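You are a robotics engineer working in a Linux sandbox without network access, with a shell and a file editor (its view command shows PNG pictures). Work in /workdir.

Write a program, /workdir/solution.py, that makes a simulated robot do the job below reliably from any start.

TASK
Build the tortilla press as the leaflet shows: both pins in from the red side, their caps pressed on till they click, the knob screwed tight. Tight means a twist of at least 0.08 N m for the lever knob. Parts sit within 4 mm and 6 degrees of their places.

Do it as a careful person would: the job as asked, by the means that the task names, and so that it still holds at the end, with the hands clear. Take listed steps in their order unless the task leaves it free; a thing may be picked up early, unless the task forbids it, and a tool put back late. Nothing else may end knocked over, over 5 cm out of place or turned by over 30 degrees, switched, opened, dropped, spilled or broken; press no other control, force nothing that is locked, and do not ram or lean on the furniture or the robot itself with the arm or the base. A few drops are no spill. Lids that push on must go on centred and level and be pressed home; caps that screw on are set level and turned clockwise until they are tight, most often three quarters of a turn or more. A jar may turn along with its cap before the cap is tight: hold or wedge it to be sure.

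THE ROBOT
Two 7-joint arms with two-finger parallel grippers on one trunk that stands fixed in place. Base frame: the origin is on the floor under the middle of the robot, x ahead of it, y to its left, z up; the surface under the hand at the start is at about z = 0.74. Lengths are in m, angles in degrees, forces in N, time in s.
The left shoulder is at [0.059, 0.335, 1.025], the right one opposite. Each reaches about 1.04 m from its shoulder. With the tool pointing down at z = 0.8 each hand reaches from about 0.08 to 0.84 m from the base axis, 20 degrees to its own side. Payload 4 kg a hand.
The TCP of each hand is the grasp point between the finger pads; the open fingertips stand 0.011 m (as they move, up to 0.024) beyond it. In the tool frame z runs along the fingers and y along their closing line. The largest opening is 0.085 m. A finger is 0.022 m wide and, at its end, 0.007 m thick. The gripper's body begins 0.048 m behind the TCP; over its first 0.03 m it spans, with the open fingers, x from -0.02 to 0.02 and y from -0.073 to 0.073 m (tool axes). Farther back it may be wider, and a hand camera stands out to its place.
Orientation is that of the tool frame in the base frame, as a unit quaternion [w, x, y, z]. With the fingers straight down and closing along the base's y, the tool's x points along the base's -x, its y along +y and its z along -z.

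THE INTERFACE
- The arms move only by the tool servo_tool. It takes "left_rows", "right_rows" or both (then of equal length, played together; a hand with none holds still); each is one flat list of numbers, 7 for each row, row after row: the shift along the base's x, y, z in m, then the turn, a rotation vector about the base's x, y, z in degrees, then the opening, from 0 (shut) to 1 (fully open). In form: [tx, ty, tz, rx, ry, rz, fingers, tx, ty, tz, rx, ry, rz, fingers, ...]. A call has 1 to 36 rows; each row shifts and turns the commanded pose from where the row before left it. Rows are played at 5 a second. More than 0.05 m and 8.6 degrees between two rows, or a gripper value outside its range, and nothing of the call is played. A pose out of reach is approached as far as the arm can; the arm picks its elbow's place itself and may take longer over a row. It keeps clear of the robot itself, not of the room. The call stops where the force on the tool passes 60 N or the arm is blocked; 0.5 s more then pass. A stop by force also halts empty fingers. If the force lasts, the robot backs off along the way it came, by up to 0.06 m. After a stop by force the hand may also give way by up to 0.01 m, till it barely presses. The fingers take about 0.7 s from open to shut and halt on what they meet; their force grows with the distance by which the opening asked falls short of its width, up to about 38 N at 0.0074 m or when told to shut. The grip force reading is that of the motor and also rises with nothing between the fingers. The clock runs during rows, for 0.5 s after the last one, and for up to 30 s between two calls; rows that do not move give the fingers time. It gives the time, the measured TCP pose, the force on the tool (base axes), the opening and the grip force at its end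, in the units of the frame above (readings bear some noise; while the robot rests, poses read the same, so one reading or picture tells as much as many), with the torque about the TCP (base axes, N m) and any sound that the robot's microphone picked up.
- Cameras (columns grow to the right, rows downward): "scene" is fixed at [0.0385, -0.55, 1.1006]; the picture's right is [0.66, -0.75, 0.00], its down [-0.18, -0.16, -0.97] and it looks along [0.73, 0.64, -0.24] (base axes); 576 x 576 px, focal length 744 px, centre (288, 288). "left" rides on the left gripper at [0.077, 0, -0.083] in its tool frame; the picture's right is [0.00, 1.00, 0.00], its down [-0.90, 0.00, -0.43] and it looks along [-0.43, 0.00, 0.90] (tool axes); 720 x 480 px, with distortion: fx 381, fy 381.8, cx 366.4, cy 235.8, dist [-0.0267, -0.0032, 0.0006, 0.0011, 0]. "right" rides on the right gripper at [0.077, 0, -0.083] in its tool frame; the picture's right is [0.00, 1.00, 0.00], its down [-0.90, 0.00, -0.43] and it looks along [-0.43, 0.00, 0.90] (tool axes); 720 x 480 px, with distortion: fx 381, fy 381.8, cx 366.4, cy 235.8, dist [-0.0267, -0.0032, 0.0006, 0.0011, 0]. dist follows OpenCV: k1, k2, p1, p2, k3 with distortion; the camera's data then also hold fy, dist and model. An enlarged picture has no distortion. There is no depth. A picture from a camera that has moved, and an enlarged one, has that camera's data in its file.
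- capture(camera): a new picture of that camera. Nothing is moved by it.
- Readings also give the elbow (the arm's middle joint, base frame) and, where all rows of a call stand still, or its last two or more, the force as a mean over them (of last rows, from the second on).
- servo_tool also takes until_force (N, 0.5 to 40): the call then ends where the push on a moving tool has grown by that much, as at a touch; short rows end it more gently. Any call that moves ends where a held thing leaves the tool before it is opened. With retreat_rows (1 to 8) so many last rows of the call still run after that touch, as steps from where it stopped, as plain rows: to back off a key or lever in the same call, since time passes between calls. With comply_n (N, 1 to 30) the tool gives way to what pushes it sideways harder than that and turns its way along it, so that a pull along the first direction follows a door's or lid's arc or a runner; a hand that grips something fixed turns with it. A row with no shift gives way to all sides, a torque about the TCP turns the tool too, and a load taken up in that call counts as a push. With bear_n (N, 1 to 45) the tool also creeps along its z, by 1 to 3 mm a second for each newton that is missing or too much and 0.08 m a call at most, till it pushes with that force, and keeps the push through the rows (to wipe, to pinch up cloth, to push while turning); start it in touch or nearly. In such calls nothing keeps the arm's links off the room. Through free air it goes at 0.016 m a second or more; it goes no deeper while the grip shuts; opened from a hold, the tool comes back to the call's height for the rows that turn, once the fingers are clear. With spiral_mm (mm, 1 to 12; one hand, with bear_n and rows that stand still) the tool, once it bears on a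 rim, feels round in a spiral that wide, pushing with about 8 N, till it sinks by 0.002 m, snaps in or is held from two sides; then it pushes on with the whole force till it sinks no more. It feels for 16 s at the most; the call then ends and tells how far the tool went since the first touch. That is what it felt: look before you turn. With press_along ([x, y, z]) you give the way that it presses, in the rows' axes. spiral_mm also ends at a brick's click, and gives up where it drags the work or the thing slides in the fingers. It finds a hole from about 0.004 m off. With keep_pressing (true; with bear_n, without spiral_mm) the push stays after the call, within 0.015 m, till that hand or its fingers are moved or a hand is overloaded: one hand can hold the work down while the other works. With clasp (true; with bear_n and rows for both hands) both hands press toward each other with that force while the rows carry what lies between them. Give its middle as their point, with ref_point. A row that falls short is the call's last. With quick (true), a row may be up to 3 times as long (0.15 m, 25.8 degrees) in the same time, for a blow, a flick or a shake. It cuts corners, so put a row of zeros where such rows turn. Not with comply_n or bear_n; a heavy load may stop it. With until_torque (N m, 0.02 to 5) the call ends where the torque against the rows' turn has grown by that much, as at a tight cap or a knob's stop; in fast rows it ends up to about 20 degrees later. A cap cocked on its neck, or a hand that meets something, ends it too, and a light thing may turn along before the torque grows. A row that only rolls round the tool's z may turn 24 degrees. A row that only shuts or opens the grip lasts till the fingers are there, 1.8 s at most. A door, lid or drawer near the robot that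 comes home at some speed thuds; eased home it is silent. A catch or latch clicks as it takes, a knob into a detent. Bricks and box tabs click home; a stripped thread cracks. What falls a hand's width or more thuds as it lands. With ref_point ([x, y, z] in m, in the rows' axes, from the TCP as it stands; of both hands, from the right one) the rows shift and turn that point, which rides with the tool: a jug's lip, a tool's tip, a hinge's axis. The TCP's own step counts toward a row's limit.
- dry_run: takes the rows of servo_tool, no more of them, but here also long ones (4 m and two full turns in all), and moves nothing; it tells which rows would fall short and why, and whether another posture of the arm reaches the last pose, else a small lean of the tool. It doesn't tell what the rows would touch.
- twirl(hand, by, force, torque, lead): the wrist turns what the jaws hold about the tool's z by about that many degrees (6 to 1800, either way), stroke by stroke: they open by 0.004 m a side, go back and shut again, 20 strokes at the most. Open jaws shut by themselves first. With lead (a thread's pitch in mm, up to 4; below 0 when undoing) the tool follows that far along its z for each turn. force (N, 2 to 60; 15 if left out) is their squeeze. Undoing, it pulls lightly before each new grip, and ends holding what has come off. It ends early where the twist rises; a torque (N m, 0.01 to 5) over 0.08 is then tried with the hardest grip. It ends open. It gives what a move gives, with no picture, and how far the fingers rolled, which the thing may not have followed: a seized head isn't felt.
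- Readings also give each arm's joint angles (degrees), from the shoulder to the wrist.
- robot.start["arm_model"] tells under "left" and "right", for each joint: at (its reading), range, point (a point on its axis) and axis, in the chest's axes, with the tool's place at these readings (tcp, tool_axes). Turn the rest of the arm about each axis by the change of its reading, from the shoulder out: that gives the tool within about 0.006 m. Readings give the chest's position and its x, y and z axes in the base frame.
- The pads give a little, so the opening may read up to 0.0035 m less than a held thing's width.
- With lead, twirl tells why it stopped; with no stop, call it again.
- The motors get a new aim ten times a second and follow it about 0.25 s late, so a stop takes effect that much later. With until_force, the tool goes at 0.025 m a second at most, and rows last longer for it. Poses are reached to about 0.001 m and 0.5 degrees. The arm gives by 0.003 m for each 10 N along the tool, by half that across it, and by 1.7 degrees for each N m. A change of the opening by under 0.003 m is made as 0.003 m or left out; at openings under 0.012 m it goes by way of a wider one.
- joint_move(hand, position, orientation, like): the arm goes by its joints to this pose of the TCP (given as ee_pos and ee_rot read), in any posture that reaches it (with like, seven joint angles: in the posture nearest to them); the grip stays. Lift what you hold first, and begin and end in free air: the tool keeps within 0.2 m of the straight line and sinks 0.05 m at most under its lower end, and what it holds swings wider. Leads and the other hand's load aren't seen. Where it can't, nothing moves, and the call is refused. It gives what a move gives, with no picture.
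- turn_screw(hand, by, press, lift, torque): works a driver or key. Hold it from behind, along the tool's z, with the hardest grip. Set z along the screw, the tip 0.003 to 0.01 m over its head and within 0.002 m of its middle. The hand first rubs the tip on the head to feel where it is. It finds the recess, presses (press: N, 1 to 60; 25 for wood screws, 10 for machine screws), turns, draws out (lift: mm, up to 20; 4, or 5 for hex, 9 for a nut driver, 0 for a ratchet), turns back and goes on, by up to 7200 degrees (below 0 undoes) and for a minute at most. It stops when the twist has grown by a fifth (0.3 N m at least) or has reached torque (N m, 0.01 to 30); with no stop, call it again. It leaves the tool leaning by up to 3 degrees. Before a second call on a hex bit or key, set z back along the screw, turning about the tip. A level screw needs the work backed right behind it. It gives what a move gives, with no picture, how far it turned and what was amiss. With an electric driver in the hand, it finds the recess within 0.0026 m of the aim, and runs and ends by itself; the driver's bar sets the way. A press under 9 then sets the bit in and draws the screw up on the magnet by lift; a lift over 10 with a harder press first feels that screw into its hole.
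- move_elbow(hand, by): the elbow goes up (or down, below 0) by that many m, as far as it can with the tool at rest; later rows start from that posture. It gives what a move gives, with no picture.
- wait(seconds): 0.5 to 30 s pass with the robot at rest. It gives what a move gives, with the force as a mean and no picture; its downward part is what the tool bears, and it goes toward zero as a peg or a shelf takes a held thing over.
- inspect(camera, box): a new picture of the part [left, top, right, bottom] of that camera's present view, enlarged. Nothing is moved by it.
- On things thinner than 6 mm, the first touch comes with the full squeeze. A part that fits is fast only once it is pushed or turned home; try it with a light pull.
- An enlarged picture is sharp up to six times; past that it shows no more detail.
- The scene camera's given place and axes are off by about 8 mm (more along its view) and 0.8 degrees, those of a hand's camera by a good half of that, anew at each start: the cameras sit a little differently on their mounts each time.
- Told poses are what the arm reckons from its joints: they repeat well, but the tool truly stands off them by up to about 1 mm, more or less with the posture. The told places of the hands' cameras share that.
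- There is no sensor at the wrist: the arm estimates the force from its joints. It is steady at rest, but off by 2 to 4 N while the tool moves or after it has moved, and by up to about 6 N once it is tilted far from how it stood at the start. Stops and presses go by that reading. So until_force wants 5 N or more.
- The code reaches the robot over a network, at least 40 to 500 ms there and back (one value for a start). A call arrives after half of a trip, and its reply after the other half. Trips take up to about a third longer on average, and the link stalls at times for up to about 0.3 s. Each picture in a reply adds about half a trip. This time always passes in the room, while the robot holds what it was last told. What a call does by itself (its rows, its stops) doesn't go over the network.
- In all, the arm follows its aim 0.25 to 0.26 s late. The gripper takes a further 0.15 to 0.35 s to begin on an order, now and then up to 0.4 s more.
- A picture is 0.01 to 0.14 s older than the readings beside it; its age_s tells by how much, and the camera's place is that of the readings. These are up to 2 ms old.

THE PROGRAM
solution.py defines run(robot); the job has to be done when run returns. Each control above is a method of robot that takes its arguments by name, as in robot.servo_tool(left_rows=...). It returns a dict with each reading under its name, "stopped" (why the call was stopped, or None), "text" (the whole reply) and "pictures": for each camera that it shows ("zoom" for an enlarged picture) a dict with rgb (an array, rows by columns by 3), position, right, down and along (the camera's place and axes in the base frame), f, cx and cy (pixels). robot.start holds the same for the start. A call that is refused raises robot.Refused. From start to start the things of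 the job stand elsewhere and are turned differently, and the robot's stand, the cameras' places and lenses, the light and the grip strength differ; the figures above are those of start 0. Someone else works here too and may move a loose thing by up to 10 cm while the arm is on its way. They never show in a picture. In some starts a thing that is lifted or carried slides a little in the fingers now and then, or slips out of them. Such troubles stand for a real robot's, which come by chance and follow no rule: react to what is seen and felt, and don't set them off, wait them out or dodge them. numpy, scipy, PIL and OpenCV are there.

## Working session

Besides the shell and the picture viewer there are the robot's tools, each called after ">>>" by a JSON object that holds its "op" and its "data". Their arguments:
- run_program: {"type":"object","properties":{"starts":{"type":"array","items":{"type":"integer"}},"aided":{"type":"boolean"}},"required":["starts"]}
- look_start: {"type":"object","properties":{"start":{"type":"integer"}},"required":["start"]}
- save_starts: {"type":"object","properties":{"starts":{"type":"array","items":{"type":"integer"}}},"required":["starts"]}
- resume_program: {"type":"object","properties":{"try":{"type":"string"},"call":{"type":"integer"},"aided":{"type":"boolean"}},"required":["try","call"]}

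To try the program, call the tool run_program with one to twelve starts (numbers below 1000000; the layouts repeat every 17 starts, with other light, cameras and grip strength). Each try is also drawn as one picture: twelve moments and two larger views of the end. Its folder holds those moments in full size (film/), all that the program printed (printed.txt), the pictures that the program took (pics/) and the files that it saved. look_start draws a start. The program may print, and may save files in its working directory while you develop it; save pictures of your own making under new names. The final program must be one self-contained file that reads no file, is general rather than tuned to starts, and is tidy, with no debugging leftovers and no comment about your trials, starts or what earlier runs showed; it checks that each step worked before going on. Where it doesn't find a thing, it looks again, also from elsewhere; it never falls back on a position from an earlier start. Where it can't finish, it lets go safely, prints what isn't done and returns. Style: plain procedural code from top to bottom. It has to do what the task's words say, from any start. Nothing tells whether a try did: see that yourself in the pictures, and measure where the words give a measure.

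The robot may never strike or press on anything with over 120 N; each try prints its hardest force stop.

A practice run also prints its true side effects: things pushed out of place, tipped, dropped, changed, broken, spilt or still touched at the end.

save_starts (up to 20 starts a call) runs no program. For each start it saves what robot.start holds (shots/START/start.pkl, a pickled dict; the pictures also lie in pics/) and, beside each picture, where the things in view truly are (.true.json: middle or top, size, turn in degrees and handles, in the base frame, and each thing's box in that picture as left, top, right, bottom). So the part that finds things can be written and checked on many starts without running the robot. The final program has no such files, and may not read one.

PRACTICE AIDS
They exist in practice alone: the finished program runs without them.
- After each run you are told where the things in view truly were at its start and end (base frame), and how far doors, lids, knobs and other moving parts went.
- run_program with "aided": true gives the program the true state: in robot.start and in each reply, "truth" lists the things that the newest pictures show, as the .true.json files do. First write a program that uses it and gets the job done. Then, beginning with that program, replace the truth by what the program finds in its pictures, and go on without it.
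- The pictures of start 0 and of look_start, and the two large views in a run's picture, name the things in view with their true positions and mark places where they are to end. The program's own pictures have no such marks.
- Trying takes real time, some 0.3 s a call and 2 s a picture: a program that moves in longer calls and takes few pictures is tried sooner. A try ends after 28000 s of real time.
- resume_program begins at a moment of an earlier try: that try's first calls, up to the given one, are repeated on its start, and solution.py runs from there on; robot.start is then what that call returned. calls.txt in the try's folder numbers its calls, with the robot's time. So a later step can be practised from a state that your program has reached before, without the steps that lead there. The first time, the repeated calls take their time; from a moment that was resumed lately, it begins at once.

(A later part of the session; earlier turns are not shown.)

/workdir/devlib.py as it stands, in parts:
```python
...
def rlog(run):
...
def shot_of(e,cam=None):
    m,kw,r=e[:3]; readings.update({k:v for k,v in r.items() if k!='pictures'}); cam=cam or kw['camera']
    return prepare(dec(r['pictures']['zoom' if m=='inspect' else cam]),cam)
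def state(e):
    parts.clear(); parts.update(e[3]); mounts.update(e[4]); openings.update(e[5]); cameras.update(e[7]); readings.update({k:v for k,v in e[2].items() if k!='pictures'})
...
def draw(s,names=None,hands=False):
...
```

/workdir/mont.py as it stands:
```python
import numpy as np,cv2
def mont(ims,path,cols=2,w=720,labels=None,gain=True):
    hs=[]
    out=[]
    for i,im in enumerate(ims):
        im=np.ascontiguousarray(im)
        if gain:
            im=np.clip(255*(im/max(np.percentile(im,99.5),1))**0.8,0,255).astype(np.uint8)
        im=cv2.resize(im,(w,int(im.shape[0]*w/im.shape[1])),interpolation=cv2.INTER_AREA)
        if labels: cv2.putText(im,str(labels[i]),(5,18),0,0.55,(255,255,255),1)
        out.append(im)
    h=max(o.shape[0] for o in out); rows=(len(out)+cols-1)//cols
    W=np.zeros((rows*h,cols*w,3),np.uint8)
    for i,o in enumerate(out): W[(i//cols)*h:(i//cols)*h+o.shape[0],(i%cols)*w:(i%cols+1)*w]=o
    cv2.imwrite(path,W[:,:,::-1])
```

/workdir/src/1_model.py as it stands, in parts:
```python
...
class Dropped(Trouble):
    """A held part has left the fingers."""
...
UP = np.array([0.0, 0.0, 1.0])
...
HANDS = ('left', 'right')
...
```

```bash
cd /workdir
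awk '/== mount knob/{f=1} f' runs/019_start2/dev.txt | cut -c1-260 | grep -v "inspect\|capture" | tail -17; for s in 5 6 8; do grep -A12 "feel left" runs/019_start$s/dev.txt | tail -14 | grep -v "inspect\|capture\|File\|~~" | cut -c1-260 | head -9; done; python - <<'E'
from devlib import *
L=rlog('019_start2')
for e in L:
    if e[0]=='twirl': print([l for l in e[2]['text'].split('\n') if not l.startswith(('right','chest'))], [k for k in e[2] if not k.startswith(('left','right'))])
E
```

```text
  [344] 577s l [711.9, 198.5, 887.7] F[-0.3, 2.0, -0.6] w30.7 stopped in row 4 (left hand): the force on the tool changed by as much as was asked; the commanded pose now lies on the row's line, as far along as th
  [345] 578s l [712.1, 198.7, 887.7] F[0.6, 1.3, -0.7] w30.7 stopped in row 2 (left hand): the force on the tool changed by as much as was asked; the commanded pose now lies on the row's line, as far along as th
    feel left 6.9
  [346] 643s l [713.8, 197.4, 891.3] F[1.4, -0.2, 0.7] w45.6 fingers rolled: 720.0 strokes: 6
  [347] 707s l [714.8, 196.7, 895.4] F[2.1, -1.6, 0.4] w45.9 fingers rolled: 720.0 strokes: 6
  [348] 745s l [716.3, 195.8, 907.0] F[-0.3, 0.6, 1.0] w0.0 fingers rolled: 310.0 strokes: 3 stopped: the grip shut on nothing
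  [349] 746s l [716.7, 195.6, 906.7] F[0.3, -0.1, 0.5] w47.7
  [350] 748s l [717.4, 195.0, 953.3] F[1.2, -0.1, 2.0] w47.1
    settle base 0.89 at [712.6, 69.4, 773.8, -0.0, -0.0, 0.0]
    settle base 0.89 at [712.5, 69.3, 773.8, -0.0, -0.0, 0.1]
    settle knob 0.92 off [0.3, -0.0, 1.6, -0.0, -1.2, -0.1]
  [353] 750s l [716.9, 195.0, 970.0] F[-0.4, 1.3, 0.7] w47.1 left hand out of reach, approached as far as the arm can: row 1 (row 1: joint 4 at its end (1 is at the shoulder); short by 0.006 m and 0.0 degrees)
  [354] 757s l [419.8, 500.2, 999.8] F[3.0, 1.0, -1.0] w47.1 q[-44, 1, -4, 123, -33, 37, 64]
  [355] 758s l [420.4, 499.5, 1000.5] F[0.6, 0.2, -1.5] w47.7
  [356] 759s r [615.9, 86.3, 1000.1] F[1.4, -1.4, 3.1] w84.9
  [357] 764s r [420.3, -500.0, 1000.3] F[2.2, -0.6, 1.3] w84.9 q[-52, 1, -13, 123, -32, 36, 62]
  [358] 765s r [419.3, -500.0, 999.4] F[1.2, -0.8, 2.9] w84.9
--
    feel left 6.2
  [354] 624s l [715.7, 163.1, 890.6] F[0.5, -0.6, 0.4] w45.6 fingers rolled: 720.0 strokes: 6
  [355] 688s l [717.6, 161.1, 894.3] F[-1.0, -0.9, 0.1] w46.0 fingers rolled: 720.0 strokes: 6
  [356] 738s l [719.2, 160.5, 906.6] F[0.2, -0.1, 1.6] w0.0 fingers rolled: 451.0 strokes: 4 stopped: the grip shut on nothing
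  [357] 740s l [719.2, 160.5, 906.6] F[-0.1, 0.0, 0.5] w47.2
  [358] 741s l [719.6, 159.3, 952.7] F[-0.3, -0.6, -0.1] w47.2
    settle base 0.89 at [711.3, 31.3, 773.8, -0.1, 0.0, -0.0]
    settle base 0.94 at [711.1, 31.3, 773.8, -0.0, 0.0, -0.1]
--
    feel left 6.5
  [363] 564s l [712.9, 200.1, 890.7] F[-1.5, -0.7, 1.2] w45.6 fingers rolled: 720.0 strokes: 6
  [364] 627s l [713.0, 199.8, 892.3] F[-0.4, 1.0, 2.2] w46.0 fingers rolled: 720.0 strokes: 6
  [365] 698s l [714.2, 199.8, 895.1] F[-0.5, 0.7, 0.2] w46.7 fingers rolled: 683.0 strokes: 7 stopped: the twist at the wrist rose to the torque asked for
  [366] 699s l [714.2, 199.8, 895.0] F[-0.4, 0.8, 0.1] w46.7
  [367] 700s l [713.9, 199.4, 941.8] F[0.0, 0.3, 2.1] w46.7
    settle base 0.79 at [712.5, 68.2, 773.8, -0.0, 0.0, 0.0]
    settle base 0.79 at [712.4, 68.2, 773.8, -0.0, 0.0, -0.0]
--
    feel left 5.7
  [376] 594s l [714.0, 177.2, 889.0] F[-0.2, -2.8, 0.3] w45.6 fingers rolled: 720.0 strokes: 6
  [377] 657s l [715.1, 176.6, 890.6] F[-0.8, -2.6, 0.1] w45.6 fingers rolled: 720.0 strokes: 6
  [378] 728s l [715.8, 176.3, 895.8] F[-0.1, -2.1, 1.0] w46.0 fingers rolled: 682.0 strokes: 7 stopped: the twist at the wrist rose to the torque asked for
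  [379] 729s l [715.8, 176.4, 895.7] F[-0.1, -2.1, 0.9] w46.0
  [380] 730s l [716.4, 175.6, 941.5] F[0.5, -1.4, -2.0] w46.0
    settle base 0.86 at [711.9, 45.5, 773.8, -0.0, 0.0, 0.2]
    settle base 0.88 at [711.7, 45.5, 773.8, -0.0, -0.0, 0.1]
['clock: 643.3', 'left_ee_pos: [0.7138, 0.1974, 0.8913]', 'left_ee_rot: [-0.01, 0.926, -0.375, -0.031]', 'left_contact_force: [1.4, -0.2, 0.7]', 'left_mean force: [1.16, -0.2, 0.84]', 'left_ft_torque: [-0.04, 0.26, -0.04]', 'left_grip_width: 0.0456', 'left_grip_force: 0.1', 'left_joint angles: [11.7, 62.0, -2.0, 32.1, 3.5, 89.2, 31.3]', 'left_elbow: [0.4249, 0.26, 1.2229]', 'fingers rolled: 720.0', 'strokes: 6'] ['stopped', 'text', 'clock', 'chest position', 'chest axes', 'fingers rolled', 'strokes', 'pictures']
['clock: 707.1', 'left_ee_pos: [0.7148, 0.1967, 0.8954]', 'left_ee_rot: [-0.013, 0.926, -0.377, -0.031]', 'left_contact_force: [2.1, -1.6, 0.4]', 'left_mean force: [1.57, -1.52, 0.41]', 'left_ft_torque: [0.26, 0.37, 0.01]', 'left_grip_width: 0.0459', 'left_grip_force: 0.0', 'left_joint angles: [11.7, 62.3, -2.7, 30.8, 4.4, 90.3, 31.2]', 'left_elbow: [0.4258, 0.2601, 1.2211]', 'fingers rolled: 720.0', 'strokes: 6'] ['stopped', 'text', 'clock', 'chest position', 'chest axes', 'fingers rolled', 'strokes', 'pictures']
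['clock: 744.6', 'left_ee_pos: [0.7163, 0.1958, 0.907]', 'left_ee_rot: [-0.031, 0.998, 0.054, -0.025]', 'left_contact_force: [-0.3, 0.6, 1.0]', 'left_mean force: [0.58, -0.19, 2.25]', 'left_ft_torque: [-0.07, 0.05, -0.17]', 'left_grip_width: 0.0', 'left_grip_force: 28.4', 'left_joint angles: [13.8, 63.0, 5.3, 26.9, -2.0, 93.8, -17.5]', 'left_elbow: [0.4261, 0.2458, 1.2151]', 'fingers rolled: 310.0', 'strokes: 3', 'stopped: the grip shut on nothing'] ['stopped', 'text', 'clock', 'chest position', 'chest axes', 'fingers rolled', 'strokes', 'pictures']
```

```bash
cd /workdir
f() { grep -v "inspect\|capture\|^ *File\|~~\|\^\^\|^    [a-z]*(\|Traceback\|else:\|raise\|dlog" | cut -c1-125; }; cat runs/019_start6/dev.txt | f | tail -5; cat runs/019_start0/dev.txt | f | tail -13;  awk '/== mount lever/{f=1} f' runs/019_start4/dev.txt | f | sed -n '9,38p'
```

```text
    settle base 0.78 at [712.2, 68.2, 773.7, -0.0, -0.0, -0.0]
    settle base 0.77 at [712.2, 68.2, 773.8, -0.0, -0.0, -0.0]
    settle knob 0.71 off [-5.2, -1.2, 3.6, -0.4, 0.0, -0.1]
<run_path>.Trouble: the knob is not in its place

  [222] 344s l [638.7, 168.7, 807.3] F[-16.1, -3.2, -1.8] w0.0 r [751.7, 157.8, 829.6] F[18.6, -0.2, -1.0] w19.6
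  [223] 345s l [638.3, 168.3, 807.7] F[-18.0, -2.5, -1.3] w0.0 r [751.2, 158.8, 829.5] F[20.7, -0.4, -0.4] w19.6
  [224] 346s l [638.5, 168.0, 808.3] F[-21.3, -1.6, -1.7] w0.0 r [751.4, 158.8, 829.4] F[23.2, -0.2, -0.8] w19.6
  [225] 347s l [639.7, 168.9, 808.8] F[-22.5, -1.0, -1.7] w0.0 r [750.0, 159.2, 828.7] F[24.8, 1.4, -1.1] w19.6 heard: snap
  [226] 349s l [639.4, 168.8, 809.1] F[0.4, -1.7, -0.8] w0.0 r [750.1, 159.6, 828.2] F[0.7, -0.2, 0.8] w19.6
  [227] 350s l [614.3, 169.0, 808.6] F[4.4, -1.4, -1.8] w0.0
  [228] 351s r [750.4, 159.5, 828.3] F[-1.5, -0.4, 0.4] w35.6
  [229] 353s r [745.8, 154.6, 873.8] F[-1.0, 0.9, 0.5] w35.6
    settle base 0.86 at [712.2, 70.7, 774.1, -0.0, -0.0, 1.0]
    settle base 0.87 at [712.2, 70.6, 774.1, 0.0, -0.0, 0.9]
    settle cap 1 0.84 off [-0.3, -6.2, -2.8, -4.2, 1.1, 24.9]
<run_path>.Trouble: the cap 1 is not in its place

    settle lever 1.0 at [590.6, 281.4, 747.8, 0.0, -0.0, -0.0]
  [250] 391s l [590.8, 285.4, 778.6] F[0.8, 0.4, 1.1] w22.0
  [251] 392s l [590.2, 286.1, 803.0] F[0.3, -0.1, -2.8] w22.0
  [252] 394s r [748.3, 153.8, 999.7] F[-0.4, 0.5, 2.1] w35.6
  [253] 400s r [419.8, -500.0, 1000.0] F[-0.6, 0.2, -0.6] w35.6 q[-46, 1, -5, 123, -33, 36, 64]
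  [254] 401s r [420.1, -500.0, 1000.2] F[-1.3, 0.4, 0.5] w35.6
  [255] 405s l [712.9, 89.5, 901.1] F[0.0, 0.0, -1.3] w22.0 q[3, 67, -54, 36, 38, 84, 60]
  [256] 406s r [420.0, -500.2, 1000.1] F[-1.0, -0.2, 1.3] w85.2
  [257] 411s r [608.3, -19.0, 1000.6] F[0.2, 0.3, 1.3] w85.2 q[-12, 41, -40, 123, 20, -43, 17]
  [258] 412s r [608.0, -19.0, 910.4] F[-1.0, -0.3, 1.7] w85.2
    settle base 0.84 at [712.0, 69.3, 774.4, -0.0, 0.0, -0.0]
    settle base 0.84 at [712.0, 69.6, 774.4, -0.0, 0.0, -0.0]
    settle lever 0.92 inhand [0.2, 0.0, 1.1, -0.2, 0.3, -0.1]
    joint lever inhand [0.1, -1.0, -0.2, -0.2, 0.5, -0.3] base [711.0, 68.3, 772.9, -0.1, 0.0, -0.1]
  [262] 416s l [710.3, 90.6, 890.7] F[-0.1, -0.1, -1.0] w22.0
    settle base 0.84 at [712.0, 69.4, 774.4, -0.0, 0.0, 0.0]
    settle lever 0.97 inhand [0.2, -0.6, 1.2, -0.2, 0.7, -0.2]
    joint lever inhand [0.4, -1.4, 1.9, -0.0, 0.8, -0.4] base [711.6, 68.3, 775.1, -0.1, -0.1, -0.3]
  [265] 418s l [710.5, 90.9, 883.2] F[-0.1, -0.5, -0.2] w22.0
  [266] 420s l [710.9, 90.3, 866.3] F[0.2, -0.8, 2.5] w22.0 stopped in row 6 (left hand): the force on the tool changed by as
  [267] 421s l [711.2, 90.7, 866.2] F[0.6, 0.5, 1.8] w22.0 stopped in row 3 (left hand): the force on the tool changed by as 
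    feel left 15.1
  [268] 423s l [710.0, 90.7, 900.0] F[1.0, -0.2, -2.3] w22.0
    settle base 0.84 at [712.0, 69.4, 774.4, -0.0, 0.0, -0.0]
    settle base 0.84 at [712.0, 69.5, 774.4, -0.0, 0.0, -0.0]
    settle lever 0.96 inhand [0.5, -2.0, 1.7, -8.1, 0.9, -0.3]
    joint lever inhand [0.3, -2.9, 0.1, -7.9, 0.9, -0.3] base [711.0, 68.0, 773.0, -0.1, 0.0, -0.2]
  [272] 426s l [709.7, 87.6, 890.4] F[0.2, -0.7, -0.6] w22.0
    settle base 0.83 at [712.0, 69.5, 774.3, -0.0, 0.0, -0.0]
    settle lever 0.96 inhand [0.2, -1.5, 2.2, -8.1, 0.9, -0.3]
```

```bash
cd /workdir && python - <<'E'
from devlib import *
ims=[]
for run,ns in (('019_start4',(263,264)),('019_start0',(229+1,)),('019_start6',(-1,))):
    L=rlog(run); by={e[6]:i for i,e in enumerate(L)}
    for n in ns:
        i=by[n] if n>0 else len(L)-1
        state(L[min(i+2,len(L)-1)]); s=shot_of(L[i]); ims.append(draw(s)); print(run,L[i][6],L[i][1])
mont(ims,'pics/m0.png',cols=2,w=720,gain=False)
E
```

```text
019_start4 263 {'camera': 'left'}
019_start4 264 {'camera': 'right'}
019_start0 230 {'camera': 'right', 'box': [214, 206, 528, 416]}
019_start6 374 {'camera': 'right', 'box': [208, 90, 518, 297]}
```

View /workdir/pics/m0.png

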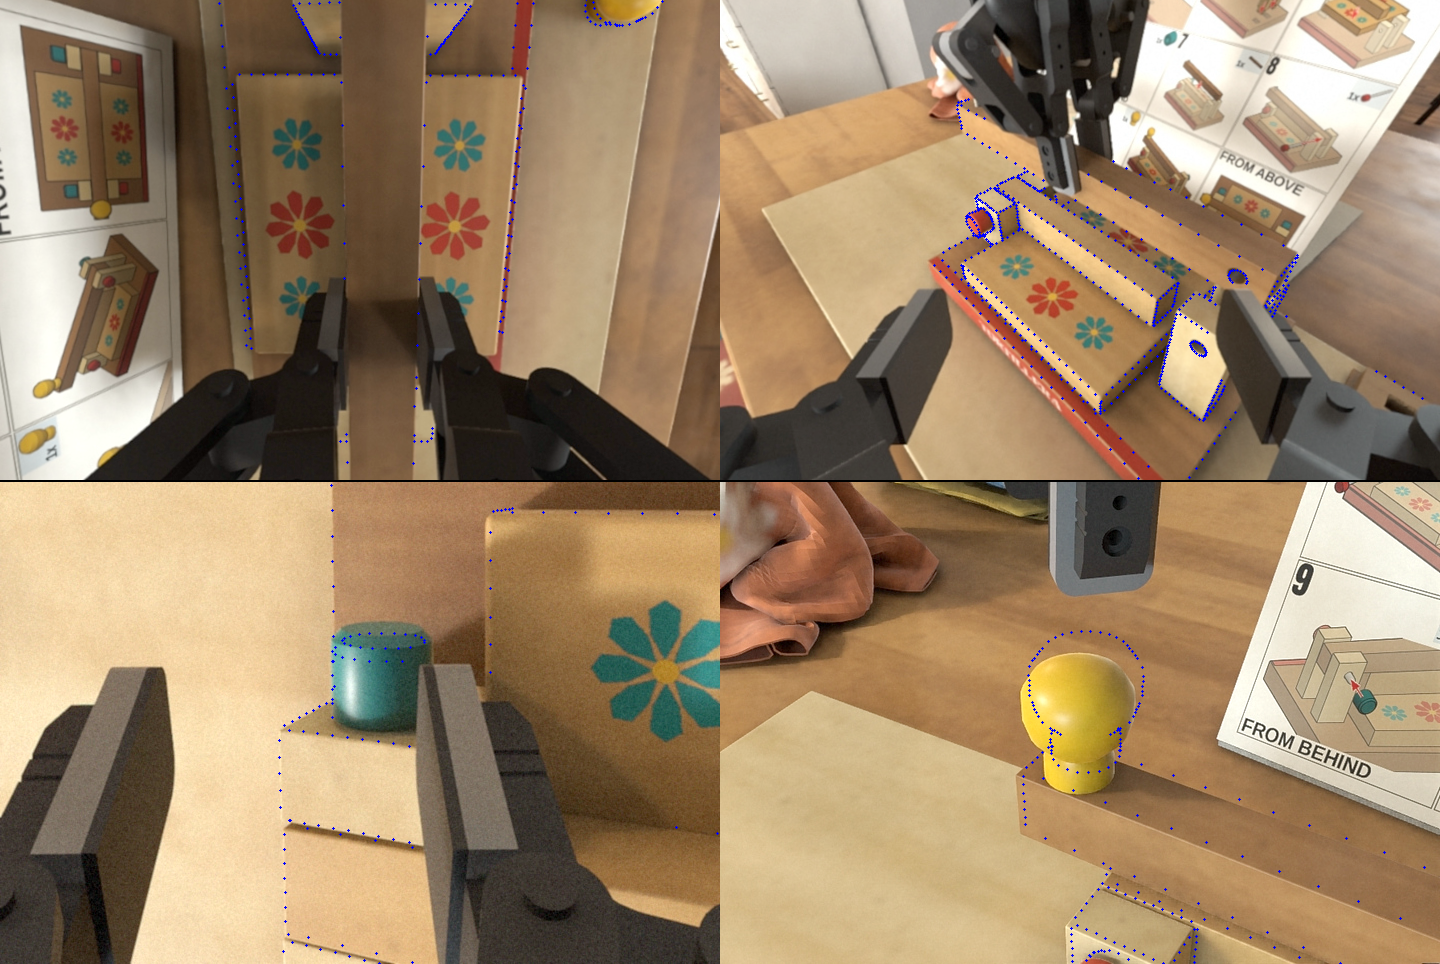

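```bash
cd /workdir && f() { grep -v "inspect\|capture\|^ *File\|~~\|\^\^\|^    [a-z]*(\|Traceback\|else:\|raise\|dlog\|settle" | cut -c1-175; }; grep -B4 "held thing left" runs/019_start1/dev.txt | f; grep -B4 "held thing left" runs/019_start7/dev.txt | f; for s in 0 1 2 4 5 6 7 8; do echo "start $s:" $(grep "joint " runs/019_start$s/dev.txt | awk -F'[][]' '{n=$1; split($2,a,", "); d=sqrt(a[1]^2+a[2]^2+a[3]^2); r=sqrt(a[4]^2+a[5]^2+a[6]^2); if(n!=p) printf "%.0f/%.0f ", d, r; p=n}'); done; grep -c "find_again" runs/019_start1/dev.txt; python - <<'E'
from devlib import *
for r in ('019_start1','019_start7','017_start3'):
    L=rlog(r)
    for i,e in enumerate(L):
        if e[2].get('stopped') and 'left the tool' in e[2]['stopped']:
            h=[h for h in HANDS if h+'_rows' in e[1]][0]; print(r,np.round(np.array(e[1][h+'_rows']).reshape(-1,7)[:,:3]*1000).tolist()); print([l for l in e[2]['text'].split('\n') if not l.startswith(('left_','right_','chest'))])
E
```

```text
  [108] 223s r [775.4, -211.1, 842.7] F[-0.3, 0.5, -0.8] w32.0
  [109] 225s r [776.1, -211.2, 866.6] F[0.9, 1.3, -1.2] w32.0
  [110] 228s r [704.5, -67.4, 953.6] F[-0.2, -0.5, 0.3] w0.0 q[33, 42, 11, 69, 4, 47, -28] heard: thud stopped in row 10 (right hand): the held thing left the tool; the comman
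    feel left 0.4
  [237] 387s l [591.0, 284.9, 779.7] F[-2.0, -0.3, 1.2] w22.0
  [238] 389s l [591.0, 284.8, 804.5] F[-2.5, 0.2, -0.8] w0.0 stopped in row 4 (left hand): the held thing left the tool; the commanded pose is now the measured one
start 0: 1/0 0/0 0/1 1/0 1/1 1/0 1/0
start 1: 1/1 1/1 1/1
start 2: 1/0 1/1 0/1 0/1 1/1 1/1 0/0 1/0 1/1 0/0 1/2 353/0
start 4: 1/0 1/0 13/1 1/1 3/1 1/0 1/1 1/1 304/0 6/33 312/0 7/33 315/0 7/33 318/0 7/33 321/0
start 5: 16/4 2/0 1/1 1/1 1/1 1/0 1/0 2/1 1/1 1/1 1/2 361/0
start 6: 1/0 1/0 1/1 1/1 1/1 0/0 0/0 1/1 1/0 0/1 2/2
start 7: 1/1 1/0 0/1 1/0 1/1 1/1 2/1
start 8: 1/1 0/0 1/1 1/1 3/0 0/0 0/0 2/0 1/0 2/2 1/2 383/0
0
019_start1 [[0.0, -0.0, 29.0], [0.0, -0.0, 29.0], [0.0, -0.0, 29.0], [0.0, 0.0, 0.0], [-13.0, 26.0, 0.0], [-13.0, 26.0, 0.0], [-13.0, 26.0, 0.0], [-13.0, 26.0, 0.0], [-13.0, 26.0, 0.0], [-13.0, 26.0, 0.0], [-13.0, 26.0, 0.0], [0.0, 0.0, 0.0], [0.0, 0.0, -23.0], [0.0, 0.0, -23.0], [0.0, 0.0, -23.0], [0.0, 0.0, 0.0]]
['clock: 227.6', "right joints allow a turn about the tool's z of: [180.0, -230.0]", 'heard: thud', 'stopped in row 10 (right hand): the held thing left the tool; the commanded pose is now the measured one']
019_start7 [[-0.0, 0.0, 6.0], [-0.0, 0.0, 6.0], [-0.0, 0.0, 6.0], [-0.0, 0.0, 6.0]]
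['clock: 388.9', "left joints allow a turn about the tool's z of: [130.0, -310.0]", 'stopped in row 4 (left hand): the held thing left the tool; the commanded pose is now the measured one']
017_start3 [[-0.0, -0.0, 25.0], [-0.0, -0.0, 25.0], [-0.0, -0.0, 25.0], [-0.0, -0.0, 25.0], [0.0, 0.0, 0.0], [-2.0, -30.0, 0.0], [-2.0, -30.0, 0.0], [-2.0, -30.0, 0.0], [-2.0, -30.0, 0.0], [-2.0, -30.0, 0.0], [-2.0, -30.0, 0.0], [-2.0, -30.0, 0.0], [-2.0, -30.0, 0.0], [0.0, 0.0, 0.0], [0.0, 0.0, -10.0], [0.0, 0.0, 0.0]]
['clock: 211.7', "left joints allow a turn about the tool's z of: [100.0, -270.0]", 'stopped in row 4 (left hand): the held thing left the tool; the commanded pose is now the measured one']
```

```bash
cd /workdir && ls && wc src/*.py *.py
```

```text
__pycache__
a.txt
b.txt
bp.py
bp2.py
build.sh
dev.py
devlib.py
ed.py
geo.pkl
geo_fit.py
last.sh
lib0.py
lib1.py
mont.py
pics
runs
shots
show.py
solution.py
src
start0
t1.py
t2.py
t_cal.py
t_j.py
t_kp.py
t_res.py
t_survey.py
t_t.py
t_trk.py
tab.py
v.py
   318   1891  12555 src/1_model.py
   322   2138  17238 src/2_vision.py
   216   1130   9079 src/3_motion.py
   159    919   7064 src/4_finding.py
   248   1315  10251 src/5_steps.py
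    30     55   1946 bp.py
    33     64   2259 bp2.py
    67    415   3484 dev.py
    57    193   3092 devlib.py
     8     25    298 ed.py
   132    373   7645 geo_fit.py
    27     75   1350 lib0.py
    53    188   2952 lib1.py
    15     34    705 mont.py
     6     25    268 show.py
  1330   7808  59671 solution.py
    30     95   1763 t1.py
     6     33    449 t2.py
    23     74   1350 t_cal.py
    13     53    816 t_j.py
    31     67   1958 t_kp.py
    24    110    975 t_res.py
    18    102    902 t_survey.py
    18     67   1105 t_t.py
    18     74   1061 t_trk.py
    18     44    817 tab.py
     8     46    432 v.py
  3228  17413 151485 total
```

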